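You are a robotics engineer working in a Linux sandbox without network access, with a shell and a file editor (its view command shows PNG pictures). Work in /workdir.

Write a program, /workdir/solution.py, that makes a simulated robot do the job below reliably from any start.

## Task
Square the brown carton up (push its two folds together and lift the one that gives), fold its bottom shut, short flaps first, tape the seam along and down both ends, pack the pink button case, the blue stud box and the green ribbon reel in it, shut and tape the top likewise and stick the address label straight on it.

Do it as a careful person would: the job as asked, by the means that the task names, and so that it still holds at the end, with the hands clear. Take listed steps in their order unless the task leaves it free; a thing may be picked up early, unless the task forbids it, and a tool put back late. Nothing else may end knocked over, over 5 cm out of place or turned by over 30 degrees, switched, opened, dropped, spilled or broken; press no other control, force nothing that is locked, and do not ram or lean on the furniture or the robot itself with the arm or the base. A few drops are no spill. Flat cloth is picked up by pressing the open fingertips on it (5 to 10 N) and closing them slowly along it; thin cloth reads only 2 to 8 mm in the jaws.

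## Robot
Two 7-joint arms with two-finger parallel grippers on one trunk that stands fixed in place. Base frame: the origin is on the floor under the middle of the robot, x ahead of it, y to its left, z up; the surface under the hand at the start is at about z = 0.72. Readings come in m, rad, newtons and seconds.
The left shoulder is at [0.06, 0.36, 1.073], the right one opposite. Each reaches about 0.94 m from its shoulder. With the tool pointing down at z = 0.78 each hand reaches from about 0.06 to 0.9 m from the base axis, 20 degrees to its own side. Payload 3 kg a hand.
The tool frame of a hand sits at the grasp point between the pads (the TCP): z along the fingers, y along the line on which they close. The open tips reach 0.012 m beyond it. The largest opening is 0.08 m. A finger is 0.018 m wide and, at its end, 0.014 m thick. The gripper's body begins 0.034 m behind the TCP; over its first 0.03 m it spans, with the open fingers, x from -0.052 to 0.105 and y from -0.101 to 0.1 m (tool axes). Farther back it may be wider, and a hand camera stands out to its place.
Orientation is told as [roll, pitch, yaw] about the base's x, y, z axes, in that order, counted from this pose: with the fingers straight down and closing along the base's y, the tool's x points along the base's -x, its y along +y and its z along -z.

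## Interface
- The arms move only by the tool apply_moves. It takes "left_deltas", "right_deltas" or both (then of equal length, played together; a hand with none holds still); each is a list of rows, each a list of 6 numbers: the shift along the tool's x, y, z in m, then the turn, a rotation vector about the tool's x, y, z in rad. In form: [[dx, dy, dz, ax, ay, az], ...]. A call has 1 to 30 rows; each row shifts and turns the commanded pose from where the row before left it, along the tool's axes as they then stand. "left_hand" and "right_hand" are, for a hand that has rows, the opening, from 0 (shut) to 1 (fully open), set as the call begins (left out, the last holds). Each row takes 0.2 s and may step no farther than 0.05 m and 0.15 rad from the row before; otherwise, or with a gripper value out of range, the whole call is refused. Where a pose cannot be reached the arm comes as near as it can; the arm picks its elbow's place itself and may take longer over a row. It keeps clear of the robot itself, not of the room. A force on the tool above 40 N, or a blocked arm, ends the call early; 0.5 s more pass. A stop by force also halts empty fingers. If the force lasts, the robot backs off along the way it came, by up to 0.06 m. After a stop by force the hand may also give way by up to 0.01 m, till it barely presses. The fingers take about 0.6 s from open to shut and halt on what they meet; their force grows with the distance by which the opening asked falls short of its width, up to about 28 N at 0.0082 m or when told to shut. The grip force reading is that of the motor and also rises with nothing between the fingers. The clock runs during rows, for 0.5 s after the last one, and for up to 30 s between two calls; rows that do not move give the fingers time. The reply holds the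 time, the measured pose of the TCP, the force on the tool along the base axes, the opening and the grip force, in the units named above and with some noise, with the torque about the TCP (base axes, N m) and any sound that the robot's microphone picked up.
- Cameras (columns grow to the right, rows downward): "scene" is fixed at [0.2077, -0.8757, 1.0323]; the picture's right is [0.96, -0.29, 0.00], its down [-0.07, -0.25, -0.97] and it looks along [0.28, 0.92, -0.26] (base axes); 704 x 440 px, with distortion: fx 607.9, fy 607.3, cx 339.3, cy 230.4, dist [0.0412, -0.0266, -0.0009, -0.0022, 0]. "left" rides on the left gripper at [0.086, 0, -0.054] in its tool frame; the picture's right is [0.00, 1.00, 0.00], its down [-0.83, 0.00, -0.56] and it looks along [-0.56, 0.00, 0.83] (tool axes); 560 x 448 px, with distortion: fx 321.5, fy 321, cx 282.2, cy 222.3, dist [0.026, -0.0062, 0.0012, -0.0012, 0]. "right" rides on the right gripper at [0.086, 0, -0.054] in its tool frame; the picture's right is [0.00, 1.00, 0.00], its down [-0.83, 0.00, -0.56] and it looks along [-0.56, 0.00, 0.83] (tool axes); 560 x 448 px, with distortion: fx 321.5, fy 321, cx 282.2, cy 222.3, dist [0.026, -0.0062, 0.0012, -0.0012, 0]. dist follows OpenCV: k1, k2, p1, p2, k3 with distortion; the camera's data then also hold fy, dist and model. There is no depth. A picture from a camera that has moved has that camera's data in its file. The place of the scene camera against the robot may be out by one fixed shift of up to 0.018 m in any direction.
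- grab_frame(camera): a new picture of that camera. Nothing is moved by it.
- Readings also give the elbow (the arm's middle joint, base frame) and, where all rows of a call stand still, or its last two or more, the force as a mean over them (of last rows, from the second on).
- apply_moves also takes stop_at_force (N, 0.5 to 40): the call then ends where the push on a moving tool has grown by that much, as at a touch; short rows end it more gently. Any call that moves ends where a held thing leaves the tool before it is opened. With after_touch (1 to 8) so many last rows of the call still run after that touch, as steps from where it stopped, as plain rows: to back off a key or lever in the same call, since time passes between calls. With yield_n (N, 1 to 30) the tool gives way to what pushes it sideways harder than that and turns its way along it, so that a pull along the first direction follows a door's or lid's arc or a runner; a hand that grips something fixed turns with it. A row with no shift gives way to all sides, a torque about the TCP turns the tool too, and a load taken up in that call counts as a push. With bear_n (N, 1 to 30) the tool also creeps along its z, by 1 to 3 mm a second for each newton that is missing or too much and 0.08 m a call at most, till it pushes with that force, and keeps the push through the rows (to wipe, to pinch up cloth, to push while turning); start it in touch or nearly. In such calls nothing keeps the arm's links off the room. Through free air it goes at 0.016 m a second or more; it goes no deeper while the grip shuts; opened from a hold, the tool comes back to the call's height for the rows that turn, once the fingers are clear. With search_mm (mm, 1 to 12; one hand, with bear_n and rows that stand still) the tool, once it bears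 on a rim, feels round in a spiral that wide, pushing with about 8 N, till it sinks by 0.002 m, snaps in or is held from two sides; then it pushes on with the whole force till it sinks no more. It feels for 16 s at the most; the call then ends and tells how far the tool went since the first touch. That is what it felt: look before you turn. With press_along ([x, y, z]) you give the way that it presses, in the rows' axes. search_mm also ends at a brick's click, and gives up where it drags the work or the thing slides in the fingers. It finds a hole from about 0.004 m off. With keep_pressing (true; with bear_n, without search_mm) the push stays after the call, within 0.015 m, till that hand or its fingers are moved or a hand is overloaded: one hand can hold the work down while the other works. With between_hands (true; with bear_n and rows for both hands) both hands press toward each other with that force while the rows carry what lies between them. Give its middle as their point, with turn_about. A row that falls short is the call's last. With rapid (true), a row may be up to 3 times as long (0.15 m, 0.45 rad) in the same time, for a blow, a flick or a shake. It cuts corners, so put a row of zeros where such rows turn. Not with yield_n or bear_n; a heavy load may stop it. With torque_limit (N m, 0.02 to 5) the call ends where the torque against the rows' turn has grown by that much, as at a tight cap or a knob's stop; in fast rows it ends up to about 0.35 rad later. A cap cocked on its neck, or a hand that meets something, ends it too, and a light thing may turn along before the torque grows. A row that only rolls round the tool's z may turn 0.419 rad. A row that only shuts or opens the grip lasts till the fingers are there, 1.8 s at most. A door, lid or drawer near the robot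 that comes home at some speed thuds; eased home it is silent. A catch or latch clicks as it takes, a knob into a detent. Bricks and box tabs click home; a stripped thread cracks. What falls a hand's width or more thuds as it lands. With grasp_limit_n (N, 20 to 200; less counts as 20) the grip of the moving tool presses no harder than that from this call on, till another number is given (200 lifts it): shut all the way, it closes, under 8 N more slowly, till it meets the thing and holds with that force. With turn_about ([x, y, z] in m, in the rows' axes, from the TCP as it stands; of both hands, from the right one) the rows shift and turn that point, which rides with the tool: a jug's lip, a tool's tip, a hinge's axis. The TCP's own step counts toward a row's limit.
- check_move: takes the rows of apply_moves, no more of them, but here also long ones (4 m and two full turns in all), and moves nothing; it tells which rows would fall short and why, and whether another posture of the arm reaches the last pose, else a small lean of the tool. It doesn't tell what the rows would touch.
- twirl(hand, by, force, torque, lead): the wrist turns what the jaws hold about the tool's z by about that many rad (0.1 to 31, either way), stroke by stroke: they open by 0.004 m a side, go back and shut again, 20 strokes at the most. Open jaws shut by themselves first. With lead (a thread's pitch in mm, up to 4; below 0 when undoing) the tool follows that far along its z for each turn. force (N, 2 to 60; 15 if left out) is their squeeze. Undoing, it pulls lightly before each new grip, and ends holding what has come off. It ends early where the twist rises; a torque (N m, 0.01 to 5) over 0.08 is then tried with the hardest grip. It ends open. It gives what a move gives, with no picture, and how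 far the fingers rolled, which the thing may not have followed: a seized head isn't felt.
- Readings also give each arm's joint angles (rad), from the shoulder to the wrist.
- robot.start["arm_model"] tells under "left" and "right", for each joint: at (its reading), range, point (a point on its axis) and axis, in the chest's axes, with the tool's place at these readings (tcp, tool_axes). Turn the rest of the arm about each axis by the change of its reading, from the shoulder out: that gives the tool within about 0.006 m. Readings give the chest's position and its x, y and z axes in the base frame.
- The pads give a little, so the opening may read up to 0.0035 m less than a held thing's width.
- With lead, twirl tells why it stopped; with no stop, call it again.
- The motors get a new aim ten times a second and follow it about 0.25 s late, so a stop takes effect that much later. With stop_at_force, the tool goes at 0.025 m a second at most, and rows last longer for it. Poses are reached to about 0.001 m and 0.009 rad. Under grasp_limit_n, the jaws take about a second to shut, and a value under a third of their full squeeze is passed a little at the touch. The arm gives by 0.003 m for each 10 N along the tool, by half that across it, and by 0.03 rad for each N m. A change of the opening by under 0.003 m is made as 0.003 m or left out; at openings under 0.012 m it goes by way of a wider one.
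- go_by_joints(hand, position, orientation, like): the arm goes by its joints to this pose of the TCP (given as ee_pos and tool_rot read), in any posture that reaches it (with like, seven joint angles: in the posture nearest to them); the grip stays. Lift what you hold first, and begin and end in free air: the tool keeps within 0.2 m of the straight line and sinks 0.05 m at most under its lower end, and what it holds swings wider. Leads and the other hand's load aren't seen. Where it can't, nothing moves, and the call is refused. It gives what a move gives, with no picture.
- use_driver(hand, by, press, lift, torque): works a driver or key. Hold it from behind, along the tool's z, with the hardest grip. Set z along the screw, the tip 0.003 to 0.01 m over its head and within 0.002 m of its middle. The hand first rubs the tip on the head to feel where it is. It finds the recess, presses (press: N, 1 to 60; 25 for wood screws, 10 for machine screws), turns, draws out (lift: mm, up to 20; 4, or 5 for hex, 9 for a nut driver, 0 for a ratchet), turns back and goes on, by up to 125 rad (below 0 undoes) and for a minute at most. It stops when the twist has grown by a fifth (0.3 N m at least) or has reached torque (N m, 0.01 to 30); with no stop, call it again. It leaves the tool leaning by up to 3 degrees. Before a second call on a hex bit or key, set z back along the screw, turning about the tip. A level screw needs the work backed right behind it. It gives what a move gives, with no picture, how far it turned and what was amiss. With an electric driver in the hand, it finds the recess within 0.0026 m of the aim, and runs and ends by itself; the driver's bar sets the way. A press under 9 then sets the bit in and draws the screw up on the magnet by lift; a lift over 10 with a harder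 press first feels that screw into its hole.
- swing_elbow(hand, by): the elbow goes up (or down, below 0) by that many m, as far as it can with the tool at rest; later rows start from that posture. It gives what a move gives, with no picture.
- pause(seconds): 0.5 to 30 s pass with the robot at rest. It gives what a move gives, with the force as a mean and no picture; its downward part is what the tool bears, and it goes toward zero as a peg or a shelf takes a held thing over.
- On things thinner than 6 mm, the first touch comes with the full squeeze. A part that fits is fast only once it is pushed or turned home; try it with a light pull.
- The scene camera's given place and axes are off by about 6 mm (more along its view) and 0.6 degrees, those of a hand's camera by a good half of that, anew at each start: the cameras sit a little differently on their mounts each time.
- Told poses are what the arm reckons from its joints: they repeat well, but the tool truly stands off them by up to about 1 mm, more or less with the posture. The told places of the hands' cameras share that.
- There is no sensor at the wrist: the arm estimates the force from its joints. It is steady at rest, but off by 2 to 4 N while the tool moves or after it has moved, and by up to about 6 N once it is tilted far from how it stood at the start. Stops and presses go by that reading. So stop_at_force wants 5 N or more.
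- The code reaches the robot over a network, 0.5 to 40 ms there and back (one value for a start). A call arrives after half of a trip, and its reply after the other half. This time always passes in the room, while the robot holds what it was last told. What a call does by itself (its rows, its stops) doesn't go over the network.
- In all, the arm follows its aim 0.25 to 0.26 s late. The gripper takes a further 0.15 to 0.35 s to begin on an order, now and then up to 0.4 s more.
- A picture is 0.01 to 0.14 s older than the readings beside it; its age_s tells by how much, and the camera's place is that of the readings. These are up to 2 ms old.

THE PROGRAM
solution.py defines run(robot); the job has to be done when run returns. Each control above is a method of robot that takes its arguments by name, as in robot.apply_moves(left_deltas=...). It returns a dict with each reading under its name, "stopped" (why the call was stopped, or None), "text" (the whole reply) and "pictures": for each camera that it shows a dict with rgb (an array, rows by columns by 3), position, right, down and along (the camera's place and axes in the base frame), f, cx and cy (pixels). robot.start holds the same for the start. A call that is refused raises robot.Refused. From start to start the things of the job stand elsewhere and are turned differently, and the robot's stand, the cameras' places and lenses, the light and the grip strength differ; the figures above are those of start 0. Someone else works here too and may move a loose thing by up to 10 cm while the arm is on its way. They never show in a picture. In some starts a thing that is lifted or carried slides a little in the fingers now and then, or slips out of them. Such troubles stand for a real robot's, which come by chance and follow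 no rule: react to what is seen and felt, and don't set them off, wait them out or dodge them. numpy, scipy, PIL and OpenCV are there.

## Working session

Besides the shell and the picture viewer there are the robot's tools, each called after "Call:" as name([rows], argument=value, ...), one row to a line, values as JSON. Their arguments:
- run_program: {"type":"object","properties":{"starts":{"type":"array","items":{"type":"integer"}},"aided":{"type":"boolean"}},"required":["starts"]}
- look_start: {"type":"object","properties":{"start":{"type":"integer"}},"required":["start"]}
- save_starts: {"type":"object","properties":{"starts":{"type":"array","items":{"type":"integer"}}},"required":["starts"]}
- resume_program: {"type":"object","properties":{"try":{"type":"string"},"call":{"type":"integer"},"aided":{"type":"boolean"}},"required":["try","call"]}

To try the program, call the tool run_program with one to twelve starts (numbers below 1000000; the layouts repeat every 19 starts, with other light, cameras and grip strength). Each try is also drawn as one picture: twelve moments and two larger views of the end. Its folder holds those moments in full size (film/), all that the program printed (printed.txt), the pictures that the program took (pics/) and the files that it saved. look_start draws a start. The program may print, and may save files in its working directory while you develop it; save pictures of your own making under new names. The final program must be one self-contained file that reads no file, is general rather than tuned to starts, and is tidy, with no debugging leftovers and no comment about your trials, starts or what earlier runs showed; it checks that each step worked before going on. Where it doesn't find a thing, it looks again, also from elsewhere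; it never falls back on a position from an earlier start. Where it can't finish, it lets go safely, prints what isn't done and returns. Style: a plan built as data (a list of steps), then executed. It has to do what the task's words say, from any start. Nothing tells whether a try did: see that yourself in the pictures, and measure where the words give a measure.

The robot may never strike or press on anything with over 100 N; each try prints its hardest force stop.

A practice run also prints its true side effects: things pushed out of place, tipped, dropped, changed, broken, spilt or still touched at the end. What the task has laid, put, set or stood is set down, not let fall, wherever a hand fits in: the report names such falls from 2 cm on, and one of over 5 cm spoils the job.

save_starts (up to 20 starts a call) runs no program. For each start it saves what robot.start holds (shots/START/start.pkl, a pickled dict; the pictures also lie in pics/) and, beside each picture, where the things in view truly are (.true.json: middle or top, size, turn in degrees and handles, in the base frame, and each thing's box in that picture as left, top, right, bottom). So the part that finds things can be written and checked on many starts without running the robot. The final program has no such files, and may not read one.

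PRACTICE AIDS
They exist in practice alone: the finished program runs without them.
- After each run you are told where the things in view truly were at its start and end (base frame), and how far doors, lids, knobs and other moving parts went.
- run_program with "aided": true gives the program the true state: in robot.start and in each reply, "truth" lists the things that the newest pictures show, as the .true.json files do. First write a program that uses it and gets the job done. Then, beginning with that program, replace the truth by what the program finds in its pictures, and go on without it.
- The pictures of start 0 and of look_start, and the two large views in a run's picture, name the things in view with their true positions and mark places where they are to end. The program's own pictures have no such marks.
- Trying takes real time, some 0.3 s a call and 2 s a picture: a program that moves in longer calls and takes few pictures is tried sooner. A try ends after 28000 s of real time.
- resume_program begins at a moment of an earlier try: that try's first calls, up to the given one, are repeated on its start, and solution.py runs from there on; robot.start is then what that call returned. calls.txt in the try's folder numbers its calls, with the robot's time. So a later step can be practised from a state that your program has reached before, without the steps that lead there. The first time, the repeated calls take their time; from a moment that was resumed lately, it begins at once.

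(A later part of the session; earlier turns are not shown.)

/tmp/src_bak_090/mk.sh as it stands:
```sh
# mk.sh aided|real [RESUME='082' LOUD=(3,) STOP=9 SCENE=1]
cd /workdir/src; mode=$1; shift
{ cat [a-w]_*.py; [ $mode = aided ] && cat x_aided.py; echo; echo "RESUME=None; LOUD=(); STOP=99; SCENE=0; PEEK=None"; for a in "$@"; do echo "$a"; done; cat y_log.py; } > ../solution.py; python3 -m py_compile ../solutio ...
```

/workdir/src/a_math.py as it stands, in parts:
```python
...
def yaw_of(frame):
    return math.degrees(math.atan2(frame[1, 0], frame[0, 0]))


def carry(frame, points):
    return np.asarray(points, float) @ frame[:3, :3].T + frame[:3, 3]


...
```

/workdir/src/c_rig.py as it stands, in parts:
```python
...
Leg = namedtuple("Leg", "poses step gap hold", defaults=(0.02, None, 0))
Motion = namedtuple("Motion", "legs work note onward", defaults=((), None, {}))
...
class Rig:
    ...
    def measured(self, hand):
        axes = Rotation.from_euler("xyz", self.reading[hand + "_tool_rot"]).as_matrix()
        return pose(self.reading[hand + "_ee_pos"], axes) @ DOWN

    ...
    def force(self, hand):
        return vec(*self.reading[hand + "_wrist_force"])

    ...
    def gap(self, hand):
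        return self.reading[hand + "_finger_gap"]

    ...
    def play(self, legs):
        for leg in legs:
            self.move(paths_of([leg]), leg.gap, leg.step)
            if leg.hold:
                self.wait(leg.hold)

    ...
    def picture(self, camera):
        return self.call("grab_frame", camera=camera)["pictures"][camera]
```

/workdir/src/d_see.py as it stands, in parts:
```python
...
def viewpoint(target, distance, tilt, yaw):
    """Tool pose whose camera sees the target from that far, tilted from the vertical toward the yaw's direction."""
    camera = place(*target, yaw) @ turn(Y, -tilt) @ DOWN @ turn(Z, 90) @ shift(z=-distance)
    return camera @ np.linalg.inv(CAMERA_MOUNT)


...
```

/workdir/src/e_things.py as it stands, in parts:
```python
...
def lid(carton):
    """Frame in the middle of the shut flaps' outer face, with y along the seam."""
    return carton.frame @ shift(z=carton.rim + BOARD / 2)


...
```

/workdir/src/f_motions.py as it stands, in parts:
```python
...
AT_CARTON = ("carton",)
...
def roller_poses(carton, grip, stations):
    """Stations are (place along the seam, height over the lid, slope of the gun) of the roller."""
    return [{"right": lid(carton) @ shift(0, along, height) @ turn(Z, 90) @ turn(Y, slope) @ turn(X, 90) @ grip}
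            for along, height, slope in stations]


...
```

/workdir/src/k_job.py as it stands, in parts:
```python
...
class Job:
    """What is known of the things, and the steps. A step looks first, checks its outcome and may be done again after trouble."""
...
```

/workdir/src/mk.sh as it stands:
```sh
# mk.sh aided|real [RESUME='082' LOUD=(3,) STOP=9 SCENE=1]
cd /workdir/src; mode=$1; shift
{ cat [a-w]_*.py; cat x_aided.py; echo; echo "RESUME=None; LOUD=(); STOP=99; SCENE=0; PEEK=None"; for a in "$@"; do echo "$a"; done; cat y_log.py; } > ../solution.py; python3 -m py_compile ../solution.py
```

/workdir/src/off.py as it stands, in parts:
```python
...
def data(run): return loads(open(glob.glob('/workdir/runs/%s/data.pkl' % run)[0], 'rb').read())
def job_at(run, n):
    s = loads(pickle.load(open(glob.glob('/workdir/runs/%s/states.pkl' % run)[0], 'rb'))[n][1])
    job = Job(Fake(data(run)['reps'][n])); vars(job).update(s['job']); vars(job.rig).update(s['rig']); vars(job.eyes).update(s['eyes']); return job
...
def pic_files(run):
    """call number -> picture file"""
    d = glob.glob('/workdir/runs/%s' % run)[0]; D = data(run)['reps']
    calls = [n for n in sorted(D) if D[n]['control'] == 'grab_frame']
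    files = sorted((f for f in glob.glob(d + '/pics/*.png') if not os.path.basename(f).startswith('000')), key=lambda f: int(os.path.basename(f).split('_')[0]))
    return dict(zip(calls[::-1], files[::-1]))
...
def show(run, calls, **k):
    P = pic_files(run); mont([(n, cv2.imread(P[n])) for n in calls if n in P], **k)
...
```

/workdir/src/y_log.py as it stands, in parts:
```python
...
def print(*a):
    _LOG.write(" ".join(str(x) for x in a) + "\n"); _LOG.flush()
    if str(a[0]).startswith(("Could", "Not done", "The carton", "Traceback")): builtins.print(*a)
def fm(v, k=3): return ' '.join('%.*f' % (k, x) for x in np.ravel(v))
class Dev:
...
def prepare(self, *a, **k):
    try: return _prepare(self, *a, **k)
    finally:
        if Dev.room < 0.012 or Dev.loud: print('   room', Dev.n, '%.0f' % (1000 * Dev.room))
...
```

```bash
cd /workdir; cat runs/108_start64/log.txt | cut -c1-200; echo; grep -h "peek\|find" runs/107_start64/log.txt | cut -c1-200 | head -50
```

```text
resumed 512 21
== 21 @512 t=1013 (0s) tape the top
   find 521 held s0.53/0.11 off -4 -1 -0.1   
   [557] r p=0.460 -0.219 1.010 e=1.5 0.8 7.5 F=-1.4 0.7 27.8 g=0.0219
   [559] r p=0.460 -0.220 1.008 e=1.6 0.5 8.4 F=-3.3 1.1 30.2 g=0.0219
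   [561] r p=0.460 -0.220 1.005 e=1.7 0.2 8.6 F=0.0 -1.2 34.9 g=0.0219
   STOP 563 stopped in row 1 (right hand): the force on the tool passed its limit at 43 N (the readings are from after the stop); the commanded pose is now the measured one
Could not tape the top: stopped in row 1 (right hand): the force on the tool passed its limit at 43 N (the readings are from after the stop); the commanded pose is now the measured one
   heard 564 ['snap']
   find 569 carton s0.26/0.38 off 14 -2 4.6 88 88 90 90 89  
== 27 @577 t=1126 (211s) take the hands away
== end @577 t=1126 (211s) cpu 6 {'go_by_joints': 93, 'apply_moves': 109, 'grab_frame': 3, 'pause': 1}

   find 521 held s0.53/0.10 off -4 -1 0.1   
   peek 553 ('0.559 -0.215 0.770', -117.0, 90) [('back', 90.4), ('front', 90.3), ('left', 90.0), ('right', 90.0)] ['rip']
   peek 555 ('0.559 -0.215 0.770', -117.0, 90) [('right', 90.0), ('back', 90.3), ('front', 90.3), ('left', 90.0)] ['rip']
   peek 557 ('0.559 -0.215 0.770', -117.0, 90) [('right', 90.0), ('back', 90.3), ('front', 90.3), ('left', 90.0)] ['rip']
   peek 559 ('0.559 -0.215 0.770', -117.0, 90) [('right', 90.0), ('back', 90.3), ('front', 90.3), ('left', 90.0)] ['rip', 'rip']
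   peek 561 ('0.559 -0.215 0.770', -117.0, 90) [('right', 90.0), ('back', 90.3), ('front', 90.3), ('left', 90.0)] ['rip']
   peek 563 ('0.559 -0.215 0.770', -117.0, 90) [('right', 90.0), ('back', 90.3), ('left', 90.0), ('front', 90.3)] ['rip']
   peek 565 ('0.559 -0.215 0.770', -117.0, 90) [('back', 90.3), ('right', 90.0), ('left', 90.0), ('front', 90.3)] []
   peek 567 ('0.559 -0.215 0.770', -117.0, 90) [('back', 90.3), ('right', 90.0), ('left', 90.0), ('front', 90.3)] []
   peek 569 ('0.559 -0.215 0.770', -117.0, 90) [('back', 90.3), ('right', 90.0), ('left', 90.0), ('front', 90.3)] []
   peek 571 ('0.559 -0.215 0.770', -117.0, 90) [('back', 90.3), ('right', 90.0), ('left', 90.0), ('front', 90.3)] []
   peek 573 ('0.559 -0.215 0.770', -117.0, 90) [('back', 90.3), ('right', 90.0), ('left', 90.0), ('front', 90.3)] []
   peek 575 ('0.559 -0.215 0.770', -117.0, 90) [('right', 90.0), ('back', 90.3), ('left', 90.0), ('front', 90.3)] []
   peek 577 ('0.559 -0.215 0.770', -117.0, 90) [('back', 90.3), ('right', 90.0), ('left', 90.0), ('front', 90.3)] []
   peek 579 ('0.559 -0.215 0.770', -117.0, 90) [('right', 90.0), ('back', 90.3), ('left', 90.0), ('front', 90.3)] ['rip']
   peek 581 ('0.559 -0.215 0.770', -117.0, 90) [('back', 90.3), ('right', 90.0), ('left', 90.0), ('front', 90.2)] ['rip']
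   peek 583 ('0.559 -0.215 0.770', -117.0, 90) [('back', 90.3), ('right', 90.0), ('left', 90.0), ('front', 90.2)] []
   peek 585 ('0.559 -0.215 0.770', -117.0, 90) [('back', 90.3), ('right', 90.0), ('left', 90.0), ('front', 90.2)] []
   peek 587 ('0.559 -0.215 0.770', -117.0, 90) [('back', 90.3), ('right', 90.0), ('left', 90.0), ('front', 90.2)] []
   peek 589 ('0.559 -0.215 0.770', -117.0, 90) [('back', 90.3), ('right', 90.0), ('left', 90.0), ('front', 90.2)] []
   peek 591 ('0.559 -0.215 0.770', -117.0, 90) [('back', 90.3), ('right', 90.0), ('left', 90.0), ('front', 90.2)] []
   peek 593 ('0.559 -0.215 0.770', -117.0, 90) [('back', 90.3), ('right', 90.0), ('left', 90.0), ('front', 90.2)] []
   peek 595 ('0.559 -0.215 0.770', -117.0, 90) [('back', 90.3), ('right', 90.0), ('left', 90.0), ('front', 90.2)] []
   peek 597 ('0.559 -0.215 0.770', -117.0, 90) [('back', 90.3), ('right', 90.0), ('left', 90.0), ('front', 90.2)] []
   peek 599 ('0.559 -0.215 0.770', -117.0, 90) [('back', 90.3), ('right', 90.0), ('left', 90.0), ('front', 90.2)] []
   peek 601 ('0.559 -0.215 0.770', -117.0, 90) [('back', 90.3), ('right', 90.0), ('left', 90.0), ('front', 90.2)] ['rip']
   peek 603 ('0.559 -0.215 0.770', -117.0, 90) [('back', 90.3), ('right', 90.0), ('left', 90.0), ('front', 90.2)] ['rip']
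```

```bash
cd /workdir; cat > /tmp/e.py <<'EOF'
_roll = Job.roll
def roll(self, carton, grip, stations):
    rig = self.rig
    if len(stations) > 2:
        tgt = carry(lid(carton), (0, -0.03, 0.01)); y = yaw_of(carton.frame)
        ms = [Motion([Leg([{'left': viewpoint(tgt, d, t, y + h), 'right': rig.aim['right']}])], AT_CARTON, None, {'right': [p['right'] for p in roller_poses(carton, grip, stations)]}) for h in (-20, -35, 0) for t in (55, 65, 72) for d in (0.3, 0.36)]
        rig.play(rig.prepare(ms, keep=('right',)).legs)
        L = np.linalg.inv(lid(carton))
        def go(along, h=0.0085, s=80, pic=False):
            rig.sounds.clear(); rig.play([Leg(roller_poses(carton, grip, [(along, h, s)]), 0.0045)])
            g = L @ rig.measured('right') @ np.linalg.inv(grip); snd = list(rig.sounds)
            print('  ', Dev.n, fm(g[:3, 3] * 1000, 1), 'F', fm(L[:3, :3] @ rig.force('right'), 0), rig.gap('right'), snd)
            if pic:
                T = rig.picture('left')['truth']; c = T.get('brown carton'); print('   peek', Dev.n, c and (fm(c['centre']), c['yaw'], c['tilt']), [(n.split()[2], t['now']) for n, t in T.items() if 'top flap' in n])
        for k, a in enumerate(np.arange(0.076, -0.1, -0.004)): go(a, pic=k % 8 == 3)
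        go(-0.1, pic=True)
        raise SystemExit
    _roll(self, carton, grip, stations)
Job.roll = roll
EOF
bash src/mk.sh real "RESUME='103_start64'" STOP=24 "$(cat /tmp/e.py)"
```

```text
(no output)
```

Call:
resume_program(try="103_start64", call=512, aided=true)

```text
start 64: the program ran to its end; ended at 1121 s after 91 calls; force stops 0; side effects: tape gun is still touched; picture: runs/109_start64/film.png
truly, at the start (base frame, m): brown carton middle [0.516, -0.107, 0.722], turned -86.0 degrees; pink button case middle [0.417, 0.126, 0.735], turned 147.0 degrees; brown carton inside top [0.474, -0.109, 0.793], turned -86.0 degrees; blue stud box middle [0.518, 0.065, 0.736], turned 108.0 degrees; green ribbon reel middle [0.697, -0.034, 0.734], turned -74.0 degrees; address label middle [0.669, 0.107, 0.795], turned -86.0 degrees; brown carton back wall middle [0.525, -0.247, 0.731], turned to 178.0 degrees (shut 90.0, open 0.0); brown carton back top flap middle [0.609, -0.241, 0.731], turned to 0.0 degrees (shut 90.0, open 0.0); brown carton back bottom flap middle [0.441, -0.252, 0.731], turned to 0.0 degrees (shut 90.0, open 0.0); brown carton front top flap middle [0.6, -0.102, 0.722], turned to 0.0 degrees (shut 90.0, open 0.0); red tape gun middle [0.549, -0.464, 0.749], turned 8.0 degrees; brown carton left wall middle [0.514, -0.072, 0.728], turned to 2.0 degrees (shut 90.0, open 0.0); brown carton left top flap middle [0.594, -0.067, 0.728], turned to 0.0 degrees (shut 90.0, open 0.0); brown carton front bottom flap middle [0.433, -0.112, 0.722], turned to 0.0 degrees (shut 90.0, open 0.0); label feeder middle [0.695, 0.109, 0.757], turned -86.0 degrees; brown carton left bottom flap middle [0.434, -0.077, 0.728], turned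 to 0.0 degrees (shut 90.0, open 0.0)
truly, at the end (base frame, m): brown carton middle [0.559, -0.215, 0.77], turned -117.0 degrees; address label middle [0.669, 0.107, 0.795], turned -86.0 degrees; red tape gun middle [0.447, -0.236, 0.98], turned 57.0 degrees; brown carton right top flap middle [0.462, -0.246, 0.814], turned to 90.0 degrees (shut 90.0, open 0.0); brown carton back top flap middle [0.463, -0.167, 0.818], turned to 90.3 degrees (shut 90.0, open 0.0); brown carton front top flap middle [0.528, -0.199, 0.818], turned to 90.3 degrees (shut 90.0, open 0.0); brown carton left top flap middle [0.528, -0.12, 0.814], turned to 90.0 degrees (shut 90.0, open 0.0); brown carton back wall middle [0.431, -0.151, 0.77], turned to 90.9 degrees (shut 90.0, open 0.0); brown carton right wall middle [0.446, -0.278, 0.77], turned to 89.1 degrees (shut 90.0, open 0.0); brown carton left wall middle [0.544, -0.088, 0.77], turned to 89.1 degrees (shut 90.0, open 0.0); brown carton back bottom flap middle [0.463, -0.167, 0.722], turned to 90.0 degrees (shut 90.0, open 0.0); label feeder middle [0.695, 0.109, 0.757], turned -86.0 degrees
truly, parts that move: brown carton back wall turns from 90 (shut) to 0 (open) degrees: 178 at the start, 90.9 to 178 on the way, 90.9 at the end; brown carton back top flap turns from 90 (shut) to 0 (open) degrees: 0 at the start, 0 to 90.4 on the way, 90.3 at the end; brown carton back bottom flap turns from 90 (shut) to 0 (open) degrees: 0 at the start, 0 to 90 on the way, 90 at the end; brown carton front top flap turns from 90 (shut) to 0 (open) degrees: 0 at the start, 0 to 90.3 on the way, 90.3 at the end; brown carton left wall turns from 90 (shut) to 0 (open) degrees: 2 at the start, 2 to 89.1 on the way, 89.1 at the end; brown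 carton left top flap turns from 90 (shut) to 0 (open) degrees: 0 at the start, 0 to 90 on the way, 90 at the end; brown carton front bottom flap turns from 90 (shut) to 0 (open) degrees: 0 at the start, 0 to 90.2 on the way, 90 at the end; brown carton left bottom flap turns from 90 (shut) to 0 (open) degrees: 0 at the start, 0 to 0 on the way, 0 at the end
```

```bash
cd /workdir; cat runs/109_start64/log.txt | cut -c1-160; python3 -c "
exec(open('/workdir/src/off.py').read())
P=pic_files('109_start64'); print(P.keys()); show('109_start64', sorted(P)[-6:], scale=0.9)
"
```

```text
resumed 512 21
== 21 @512 t=1013 (0s) tape the top
   gun truth [0.592, -0.004, 0.999] -122.0 90 fit 0.592 -0.004 1.001
   find 521 held s0.54/0.11 off -5 -2 -0.2   
   552 0.1 77.9 12.8 F -2 1 10 0.0219 []
   553 0.2 75.5 12.9 F -2 1 11 0.0219 []
   554 0.2 71.4 12.7 F -2 1 11 0.0219 []
   555 0.1 67.4 12.7 F -1 2 11 0.0219 []
   peek 556 None [('left', 90.0), ('back', 90.4), ('front', 90.3), ('right', 90.0)]
   557 -0.2 63.5 12.7 F -1 2 11 0.0219 ['rip']
   558 0.3 59.4 12.7 F -1 1 10 0.0219 []
   559 0.2 55.3 12.6 F -3 1 13 0.0219 []
   560 -0.3 51.4 12.7 F -3 1 11 0.0219 []
   561 0.2 47.3 12.6 F -4 2 11 0.0219 ['rip']
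   562 -0.1 43.6 12.7 F -1 1 12 0.0219 []
   563 0.3 38.9 12.8 F -2 1 10 0.0219 []
   564 0.3 35.2 12.8 F -4 0 8 0.0219 []
   peek 565 ('0.560 -0.215 0.770', -117.0, 90) [('back', 90.4), ('left', 90.0), ('front', 90.3), ('right', 90.0)]
   566 -0.1 31.0 12.7 F -2 1 7 0.0219 ['rip']
   567 -0.3 26.4 12.6 F -2 2 8 0.0219 []
   568 0.0 22.8 12.7 F -2 1 8 0.0219 []
   569 -0.4 19.5 12.6 F -2 1 8 0.0219 []
   570 -0.3 15.1 12.6 F -2 2 9 0.0219 []
   571 -0.3 10.7 12.7 F -3 1 8 0.0219 ['rip']
   572 -0.4 7.0 12.7 F -2 1 8 0.0219 []
   573 -0.5 3.1 12.9 F -2 1 9 0.0219 []
   peek 574 ('0.560 -0.215 0.770', -117.0, 90) [('back', 90.4), ('front', 90.3), ('left', 90.0), ('right', 90.0)]
   575 -0.5 -1.2 12.7 F -3 1 7 0.0219 []
   576 -0.3 -4.3 12.6 F -2 1 8 0.0219 ['rip']
   577 -0.3 -9.2 12.8 F -2 1 8 0.0219 []
   578 -0.3 -12.7 12.8 F -2 2 8 0.0219 []
   579 -0.6 -15.6 12.5 F -2 1 8 0.0219 []
   580 -0.6 -20.6 12.7 F -2 2 8 0.0219 []
   581 -0.5 -24.4 12.7 F -2 2 9 0.0219 ['rip']
   582 -0.5 -28.3 12.8 F -2 2 10 0.0219 []
   peek 583 ('0.560 -0.215 0.770', -117.0, 90) [('back', 90.4), ('front', 90.3), ('right', 90.0), ('left', 90.0)]
   584 -0.6 -32.1 12.7 F -2 2 10 0.0219 []
   585 -1.0 -36.5 12.7 F -2 1 11 0.0219 []
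   586 -1.1 -40.7 12.6 F -3 0 10 0.0219 []
   587 -1.3 -44.1 12.7 F -3 0 9 0.0219 []
   588 -0.9 -47.6 12.6 F -3 -0 9 0.0219 []
   589 -1.1 -52.3 12.7 F -3 1 10 0.0219 []
   590 -1.4 -56.2 12.6 F -2 1 11 0.0219 []
   591 -1.1 -60.0 12.6 F -3 1 10 0.0219 []
   peek 592 ('0.559 -0.215 0.770', -117.0, 90) [('right', 90.0), ('back', 90.4), ('front', 90.3), ('left', 90.0)]
   593 -1.4 -64.2 12.7 F -4 0 9 0.0219 []
   594 -1.1 -67.8 12.6 F -4 1 10 0.0219 []
   595 -1.3 -72.4 12.5 F -3 2 10 0.0219 []
   596 -0.9 -76.5 12.6 F -2 2 11 0.0219 []
   597 -1.8 -79.7 12.8 F -2 2 11 0.0219 []
   598 -0.9 -84.2 12.7 F -2 2 6 0.0219 []
   599 -1.0 -88.3 12.7 F -1 2 7 0.0219 []
   600 -1.2 -92.0 12.8 F -1 2 7 0.0219 []
   peek 601 ('0.559 -0.215 0.770', -117.0, 90) [('right', 90.0), ('back', 90.3), ('front', 90.3), ('left', 90.0)]
   602 -1.2 -97.2 12.7 F -3 1 7 0.0219 []
   peek 603 ('0.559 -0.215 0.770', -117.0, 90) [('right', 90.0), ('back', 90.3), ('front', 90.3), ('left', 90.0)]
== end @603 t=1121 (241s) cpu 5 {'go_by_joints': 91, 'apply_moves': 137, 'grab_frame': 9}
dict_keys([603, 601, 592, 583, 574, 565, 556, 521])
```

View /tmp/m.png

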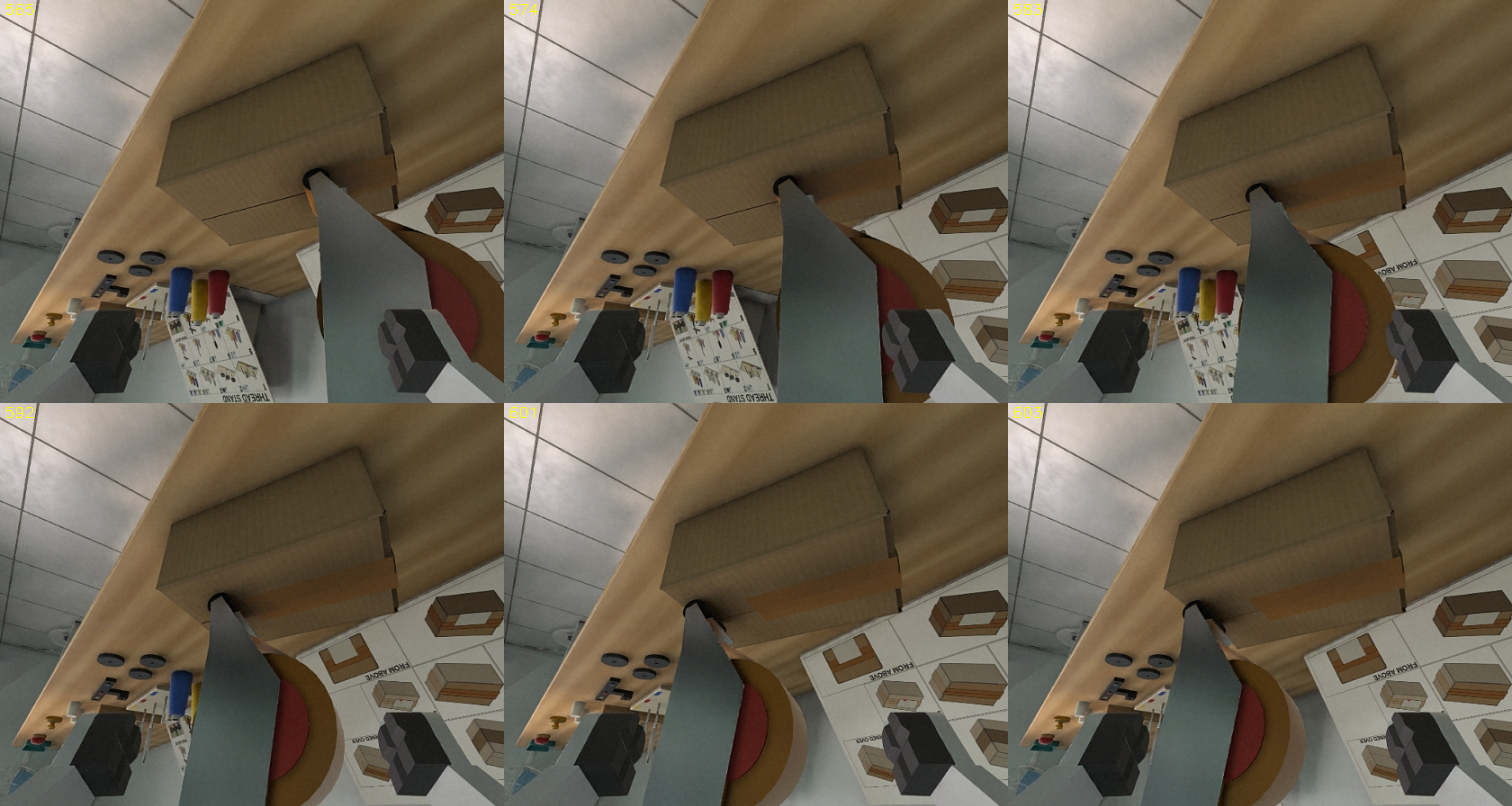

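```bash
cd /workdir; python3 -c "
exec(open('/workdir/src/off.py').read())
job=job_at('109_start64',512); c=job.where['carton']; print(c.frame, yaw_of(c.frame), c[1:], lid(c)[:3,3])
DD=data('109_start64')
for n,T in DD['truths'].items():
    for k,t in T.items():
        if k=='brown carton' or 'top flap' in k or 'wall' in k or 'gun' in k: print(n,k,t.get('centre'),t.get('yaw'),t.get('tilt'),t.get('now'), t.get('size')) if n in (521,603) else None
"; grep -n "find.*carton\|== " runs/103_start64/log.txt | sed -n '28,60p' | cut -c1-150
```

```text
47:== 17 @433 t=838 (1409s) pack the green ribbon reel
48:   find 458 carton s0.33/1.53 off 0 -0 -0.1 -57 -58 -1 0 89  
50:== 18 @458 t=888 (1474s) fold the short top flaps in
51:   find 473 carton s0.36/1.89 off -1 -1 0.4 -57 -58 85 82 88  
52:== 19 @473 t=923 (1523s) fold the long top flaps down
53:   find 498 carton s0.29/1.07 off 2 1 -0.1 47 47 86 85 89  
54:== 20 @498 t=984 (1604s) take the tape gun
56:== 21 @512 t=1010 (1633s) tape the top
60:== 22 @565 t=1116 (1840s) put the tape gun back
62:== 23 @580 t=1141 (1888s) check the top tape
63:   find 585 carton s0.27/0.77 off -10 1 -0.6 86 87 90 89 89  
66:== 20 @591 t=1156 (1914s) take the tape gun
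67:   find 596 carton s0.27/0.75 off 0 0 -0.1 87 88 90 89 89  
69:== 21 @610 t=1184 (1959s) tape the top
75:== 22 @653 t=1278 (2165s) put the tape gun back
77:== 23 @667 t=1301 (2193s) check the top tape
78:   find 672 carton s0.25/0.68 off 0 -1 -0.2 85 83 90 89 89  
80:== 24 @677 t=1314 (2208s) peel the label off
82:== 25 @693 t=1342 (2240s) lay the label on the carton
83:== 26 @705 t=1367 (2287s) press the label down
84:   find 712 carton s0.21/0.55 off -4 30 -4.5 84 81 90 90 89  
86:   find 725 carton s0.21/0.53 off 0 0 0.0 83 81 90 90 89  
88:== 27 @725 t=1407 (2335s) take the hands away
90:== end @728 t=1414 (2341s) cpu 151 {'go_by_joints': 850, 'apply_moves': 941, 'grab_frame': 113, 'pause': 102}Traceback (most recent call last):
  File "<string>", line 3, in <module>
    job=job_at('109_start64',512); c=job.where['carton']; print(c.frame, yaw_of(c.frame), c[1:], lid(c)[:3,3])
  File "<string>", line 63, in job_at
KeyError: 512
```

```bash
cd /workdir; cat src/e_things.py | sed -n 1,142p
```

```text
# ---------------------------------------------------------------- the things and their measures

HALF_WIDTH, HALF_LENGTH, WALL, FLAP, BOARD = 0.0735, 0.1085, 0.096, 0.0717, 0.0035
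LEFT_FOLD, RIGHT_FOLD, SHORT_WALL = 0.105, -0.245, 0.14
HALF_TUBE = 0.119
UPRIGHT, BOTTOM_UP = 0.099, 0.167
Standing = namedtuple("Standing", "frame rim short long")
GOODS = {"pink button case": vec(0.04, 0.026, 0.015), "blue stud box": vec(0.0425, 0.025, 0.016),
         "green ribbon reel": vec(0.028, 0.028, 0.014)}
REEL = "green ribbon reel"
GUN_HALF_HEIGHT, HANDLE_WIDTH = 0.029, 0.0218
GUN_GRIP = shift(-0.18, 0.033) @ turn(Y, -18.5) @ DOWN
GUN_BALLS = np.array([(0, 0, -0.015, 0.015), (0, 0, 0.015, 0.015), (-0.04, 0.02, 0, 0.034), (-0.106, 0.06, 0, 0.058)]
                     + [(x, 0.033, 0, 0.019) for x in np.arange(-0.18, -0.29, -0.026)])
LABEL_HALF = vec(0.057, 0.038)
FEEDER_HEIGHT = 0.075
LABEL_BALLS = np.array([(x, 0, z, 0.025) for x in (-0.02, 0.02) for z in (0.03, 0.06, 0.09)])


def block(frame, half_x, half_y, height):
    """A box that stands on a frame."""
    return Box(frame @ shift(z=height / 2), vec(half_x, half_y, height / 2))


def flat_boxes(frame):
    return [block(frame @ shift(y=(LEFT_FOLD + RIGHT_FOLD) / 2), HALF_TUBE, (LEFT_FOLD - RIGHT_FOLD) / 2, 0.012)]


def tube_boxes(frame, half=HALF_TUBE):
    return [block(frame, half, HALF_LENGTH + 0.005, 2 * HALF_WIDTH)]


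def hinge(carton, side):
    """Frame of an upper flap's hinge, with x out of the wall; the long walls are at 0 and 180 degrees."""
    long = side % 180 == 0
    return carton.frame @ turn(Z, side) @ shift(0.072 if long else 0.105, 0, carton.rim - (0 if long else 0.004))


def on_flap(angle, reach, off):
    """A point beside a flap that is folded inward by the angle: so far from the hinge, so far off its outer face."""
    return shift(off * cos(angle) - reach * sin(angle), 0, reach * cos(angle) + off * sin(angle))


def flap_angles(carton):
    return dict(zip((0, 180, 90, 270), np.r_[np.broadcast_to(carton.long, 2), np.broadcast_to(carton.short, 2)]))


def standing_boxes(carton):
    return [block(carton.frame, HALF_WIDTH, HALF_LENGTH, carton.rim)] + [
        block(hinge(carton, side) @ turn(Y, -angle), BOARD / 2, HALF_WIDTH if side % 180 else HALF_LENGTH, FLAP)
        for side, angle in flap_angles(carton).items()]


def lid(carton):
    """Frame in the middle of the shut flaps' outer face, with y along the seam."""
    return carton.frame @ shift(z=carton.rim + BOARD / 2)


def gun_boxes(frame):
    """The gun's frame sits in its roller, with x along the handle and y toward the roll."""
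    roll = [Box(frame @ shift(-0.106, 0.06) @ turn(Z, angle), vec(0.05, 0.0225, GUN_HALF_HEIGHT)) for angle in (0, 45, 90, 135)]
    return roll + [Box(frame @ shift(-0.03, 0.015), vec(0.045, 0.028, GUN_HALF_HEIGHT)),
                   Box(frame @ shift(-0.23, 0.033), vec(0.066, 0.012, 0.016))]


def feeder_boxes(label):
    """The label's frame sits in its middle, with x away from the end that juts out."""
    return [block(label @ shift(0.026, 0, -FEEDER_HEIGHT), 0.06, 0.06, FEEDER_HEIGHT), Box(label, vec(*LABEL_HALF, 0.001))]


def table_boxes(corner, thickness=0.2):
    """The table's frame sits at its near left corner."""
    return [block(corner @ shift(0.29, -1, -thickness), 0.29, 1, thickness)]


def wall_boxes(corner):
    return [block(corner @ shift(0.68), 0.1, 2, 1)]


def leaflet_boxes(frame, thickness=0.044):
    """The leaflet's frame sits in the middle of its lower edge."""
    return [block(frame @ shift(z=0.005) @ turn(Y, 30) @ shift(thickness / 2), thickness / 2, 0.21, 0.297)]


def goods_boxes(name, frame):
    """A little smaller than the thing, since a hand may pass close by it."""
    half = GOODS[name] - (0.004, 0.004, 0)
    if name == REEL:
        return [Box(frame @ turn(Z, angle), half * (0.97, 0.4, 1)) for angle in (0, 45, 90, 135)]
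    return [Box(frame, half)]


def load_balls(name, grip):
    """Balls of a thing as they ride with the tool that holds it by the grip; the label hangs from the fingers."""
    if name == "label":
        return LABEL_BALLS
    balls = GUN_BALLS if name == "tape gun" else goods_balls(*GOODS[name])
    return np.c_[carry(np.linalg.inv(grip), balls[:, :3]), balls[:, 3]]


def goods_balls(half_x, half_y, half_z):
    return np.array([(a * (half_x - half_z), b * (half_y - half_z), 0, half_z * 1.2) for a in (-1, 0, 1) for b in (-1, 1)])


def panels(shear, bottom=(0, 0, 0, 0), top=(0, 0, 0, 0)):
    """The carton's walls and flaps as it lies on a long wall, with its top toward x and its short walls risen by the shear.

    The flaps' angles go round the tube: under, left, upper, right.
    """
    boxes, corner = [], shift(0, -LEFT_FOLD, BOARD)
    for index, bend in enumerate((180 - shear, shear) * 2):
        width, half_height = (SHORT_WALL, WALL / 2 - 0.004) if index % 2 else (2 * LEFT_FOLD, WALL / 2)
        middle = corner @ shift(0, width / 2, -BOARD / 2)
        boxes.append(Box(middle, vec(half_height, width / 2, BOARD / 2)))
        for spin, angles in ((180, bottom), (0, top)):
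            flap = middle @ turn(Z, spin) @ shift(half_height) @ turn(Y, -angles[index]) @ shift(FLAP / 2)
            boxes.append(Box(flap, vec(FLAP / 2, width / 2 - 0.003, BOARD / 2)))
        corner = corner @ shift(y=width) @ turn(X, bend)
    return boxes


def moved(frame, boxes):
    return [Box(frame @ box.frame, box.half) for box in boxes]


def tube_panels(shear, *flaps, **named):
    """The same, counted from the place under the tube's middle."""
    return moved(shift(y=SHORT_WALL / 2 * cos(shear)), panels(shear, *flaps, **named))


def standing_panels(rim, angles):
    """The angles are the upper long flaps' and short flaps', and the shear."""
    (far, near, left, right, shear), up = angles, 1 if rim == UPRIGHT else -1
    upper, lower = (far, left, near, right) if up == 1 else (near, left, far, right), (90 if up == 1 else 0,) * 4
    return moved(shift(z=rim - WALL / 2) @ turn(Y, -90 * up) @ shift(z=-HALF_WIDTH), tube_panels(shear, *(lower, upper)[::up]))


def drum(frame, radius, half_height, count=8):
    half = vec(radius * cos(90 / count), radius * sin(90 / count), half_height)
    return [Box(frame @ turn(Z, 180 * k / count), half) for k in range(count)]
```

```bash
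cd /workdir; python3 -c "
exec(open('/workdir/src/off.py').read())
job=job_at('103_start64',512); c=job.where['carton']; print(c.frame, yaw_of(c.frame), c[1:], lid(c)[:3,3])
DD=data('109_start64')
Li=np.linalg.inv(lid(c))
for n,T in DD['truths'].items():
    for k,t in T.items():
        if (k=='brown carton' or 'top flap' in k or 'wall' in k or 'gun' in k) and n in (521,603): print(n,k,t.get('centre'),fm(carry(Li,t['centre'])*1000,0),t.get('yaw'),t.get('tilt'),t.get('now'), t.get('size')) 
"; sed -n 54,80p runs/103_start64/log.txt | cut -c1-150
```

```text
[[ 0.8462  0.5329  0.      0.4858]
 [-0.5329  0.8462  0.     -0.1744]
 [ 0.      0.      1.      0.72  ]
 [ 0.      0.      0.      1.    ]] -32.204563349401866 (0.099, array([85.2587, 82.2311]), array([46.8424, 46.98  ])) [ 0.4858 -0.1744  0.8207]
521 brown carton [0.549, -0.214, 0.77] 75 0 -51 -122.0 90 None [0.21, 0.096, 0.004]
521 red tape gun [0.592, -0.004, 0.999] -1 201 178 -122.0 90 None [0.307, 0.125, 0.058]
521 brown carton left top flap [0.526, -0.116, 0.816] 3 71 -5 None None 87.2 None
521 brown carton front top flap [0.526, -0.2, 0.842] 48 -0 21 None None 47.5 None
521 brown carton back top flap [0.448, -0.153, 0.842] -43 -2 21 None None 47.7 None
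521 brown carton left wall [0.544, -0.086, 0.77] 2 106 -51 None None 89.1 None
521 brown carton back wall [0.426, -0.139, 0.77] -69 -2 -51 None None 90.9 None
521 brown carton right top flap [0.449, -0.236, 0.816] 2 -72 -5 None None 87.2 None
603 brown carton [0.559, -0.215, 0.77] 84 5 -51 -117.0 90 None [0.21, 0.096, 0.004]
603 red tape gun [0.447, -0.236, 0.98] 0 -73 159 57.0 90 None [0.307, 0.125, 0.058]
603 brown carton right top flap [0.462, -0.246, 0.814] 18 -73 -7 None None 90.0 None
603 brown carton back top flap [0.463, -0.167, 0.818] -23 -6 -3 None None 90.3 None
603 brown carton front top flap [0.528, -0.199, 0.818] 49 2 -3 None None 90.3 None
603 brown carton left top flap [0.528, -0.12, 0.814] 7 69 -7 None None 90.0 None
603 brown carton back wall [0.431, -0.151, 0.77] -59 -9 -51 None None 90.9 None
603 brown carton left wall [0.544, -0.088, 0.77] 3 104 -51 None None 89.1 None
== 20 @498 t=984 (1604s) take the tape gun
   find 503 tape s0.44/0.28 off -0 0 -0.1   
== 21 @512 t=1010 (1633s) tape the top
   find 520 held s0.53/0.10 off -3 -3 -0.4   
   heard 562 ['snap']
   DAB 562 -0.123 -0.044 22.000 5 ['snap'] 21.7 0.0251
== 22 @565 t=1116 (1840s) put the tape gun back
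   find 580 tape s0.44/0.28 off 2 -1 -0.5   
== 23 @580 t=1141 (1888s) check the top tape
   find 585 carton s0.27/0.77 off -10 1 -0.6 86 87 90 89 89  
   tape 591 0.87 1.00 0.00
Could not check the top tape: the tape doesn't run along the seam and down both ends
== 20 @591 t=1156 (1914s) take the tape gun
   find 596 carton s0.27/0.75 off 0 0 -0.1 87 88 90 89 89  
   find 601 tape s0.45/0.28 off -0 0 0.0   
== 21 @610 t=1184 (1959s) tape the top
   find 617 held s0.53/0.10 off -3 -1 0.0   
   heard 628 ['snap']
   heard 631 ['snap']
   heard 649 ['snap']
   heard 653 ['snap']
== 22 @653 t=1278 (2165s) put the tape gun back
   find 667 tape s0.45/0.28 off 1 -1 -0.4   
== 23 @667 t=1301 (2193s) check the top tape
   find 672 carton s0.25/0.68 off 0 -1 -0.2 85 83 90 89 89  
   tape 677 1.00 1.00 1.00
== 24 @677 t=1314 (2208s) peel the label off
```

```bash
cd /workdir; for d in runs/10[23]_*; do echo -n "$(basename $d): "; awk '/^== (10|23) /{f=1;next} f&&/find .* carton/{printf "%s %s %s | ", $6,$7,$8; f=0}' $d/log.txt; python3 - <<EOF
import pickle
exec(open('/workdir/src/off.py').read().split("class _U")[0].split("for f in sorted")[0])
print()
EOF
done 2>&1 | head -30; sed -n 150,214p src/f_motions.py
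```

```text
102_start27: -0 1 0.7 | 0 -0 0.2 | 
102_start28: -1 1 0.5 | 1 1 -0.1 | 
102_start29: -3 -1 0.4 | 
102_start31: -2 -0 0.5 | 1 1 -0.4 | 
102_start32: -3 0 0.7 | 5 1 2.0 | 
102_start33: -4 0 0.9 | 0 0 -0.0 | 
102_start34: 
102_start37: -5 -1 -1.4 | 0 -0 -0.1 | 
103_start35: -3 1 1.2 | 1 2 0.0 | 
103_start36: 
103_start38: -3 -1 0.5 | 0 -0 -0.1 | 
103_start40: -1 1 0.5 | 
103_start42: -2 1 1.3 | 1 -0 -0.1 | 
103_start48: -1 -0 0.6 | 1 0 -0.4 | 
103_start49: -1 -1 0.4 | 1 -0 -0.1 | 
103_start53: -3 -0 0.8 | -0 -0 -0.1 | 1 -0 -0.5 | 
103_start60: -2 -1 0.5 | 0 -0 -0.2 | 
103_start62: -2 -0 0.5 | 1 1 -0.3 | 
103_start64: -4 -1 0.7 | -10 1 -0.6 | 0 -1 -0.2 | 
                      Leg([at(*station) for station in fold], 0.01, hold=hold),
                      Leg([at(*station) for station in leave], 0.015)], AT_CARTON)


def close_motions(carton):
    """The long flaps are folded down onto the short ones and held there."""
    first = min(np.min(carton.long), 10) - 2
    fold = [(angle, 0.05 - max(angle, 0) / 18000, 0) for angle in np.linspace(first, 90, 9)] + [(90, 0.045, -0.003)]
    return long_flap_motions(carton, 1, (39, 33), [(first, 0.075, 0.022), (first, 0.055, 0.014)], fold, 9,
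                             [(70, 0.045, 0), (50, 0.045, 0), (30, 0.05, 0), (20, 0.1, 0.01)])


def spread_motions(carton):
    """The long flaps are folded outward, so that a hand can reach down between them."""
    return long_flap_motions(carton, -1, (36, 29), [(0, 0.09, 0.02), (0, 0.055, 0.02)],
                             [(angle, 0.052, 0) for angle in range(0, -106, -15)], 4,
                             [(-90, 0.055, 0), (-60, 0.06, 0.003), (-30, 0.09, 0.008), (-20, 0.13, 0.008)])


def ways_to_take(name):
    """Grips counted from the middle of one of the goods, with the fingers' play, the thing's spin and the hand.

    A box is taken aslant near one end: under an upright hand, its other end then reaches down to the carton's floor.
    """
    half = GOODS[name]
    grips = [pointing(shift(0.014 - half[0], 0, half[2] - 0.014) @ turn(Y, -pitch)) for pitch in (24, 12, 0)]
    if name == REEL:
        grips = [pointing(shift(z=half[2] - 0.016) @ turn(Y, pitch)) for pitch in (REEL_PITCH, 0, 22)]
    return itertools.product(grips, (0.01, 0.005), range(0, 360, 30 if name == REEL else 180), HANDS)


def take_legs(name, hand, tool, play):
    return [Leg([{hand: raised(tool, 0.13)}, {hand: raised(tool, 0.035)}], gap=2 * GOODS[name][1] + 2 * play),
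            Leg([{hand: tool}], 0.008), Leg([{hand: tool}], gap=0, hold=1)]


def pick_motions(name, frame):
    """Takes one of the goods for packing; the note names the hand and the grip."""
    for grip, play, spin, hand in ways_to_take(name):
        tool = frame @ turn(Z, spin) @ grip
        yield Motion(take_legs(name, hand, tool, play) + [Leg([{hand: raised(tool, 0.15)}])], (name,), (hand, grip))


def transfer_motions(name, start, end, lift):
    """Carries one of the goods to another place on the table, no higher than the lift."""
    for grip, play, spin, hand in ways_to_take(name):
        tools = [blend(start, end, part) @ turn(Z, spin) @ grip for part in np.linspace(0, 1, 5)]
        last = raised(tools[-1], 0.002)
        yield Motion(take_legs(name, hand, tools[0], play) + [
            Leg([{hand: raised(tool, lift)} for tool in tools] + [{hand: raised(last, 0.012)}]), Leg([{hand: last}], 0.005),
            Leg([{hand: last}], gap=2 * GOODS[name][1] + 0.012, hold=1), Leg([{hand: raised(last, 0.13)}])], (name,), hand)


def slide_motions(name, start, end):
    """Presses the fingertips on one of the goods and slides it, where they find no room beside it."""
    for lean, spin, hand in itertools.product((0, -25, 25), range(0, 360, 45), HANDS):
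        def at(part, height):
            top = blend(start, end, part) @ shift(z=GOODS[name][2] + height) @ turn(Z, spin)
            return {hand: pointing(top @ turn(Y, lean), 0, -FINGER_HALF_WIDTH * np.sign(lean))}

        yield Motion([Leg([at(0, 0.12), at(0, 0.012)], gap=0.02), Leg([at(0, -0.004)], CREEP),
                      Leg([at(part, -0.004) for part in np.linspace(0.25, 1, 4)], 0.004), Leg([at(1, 0.12)])], (name,))


def pack_motions(name, carton, ends, hand, grip):
```

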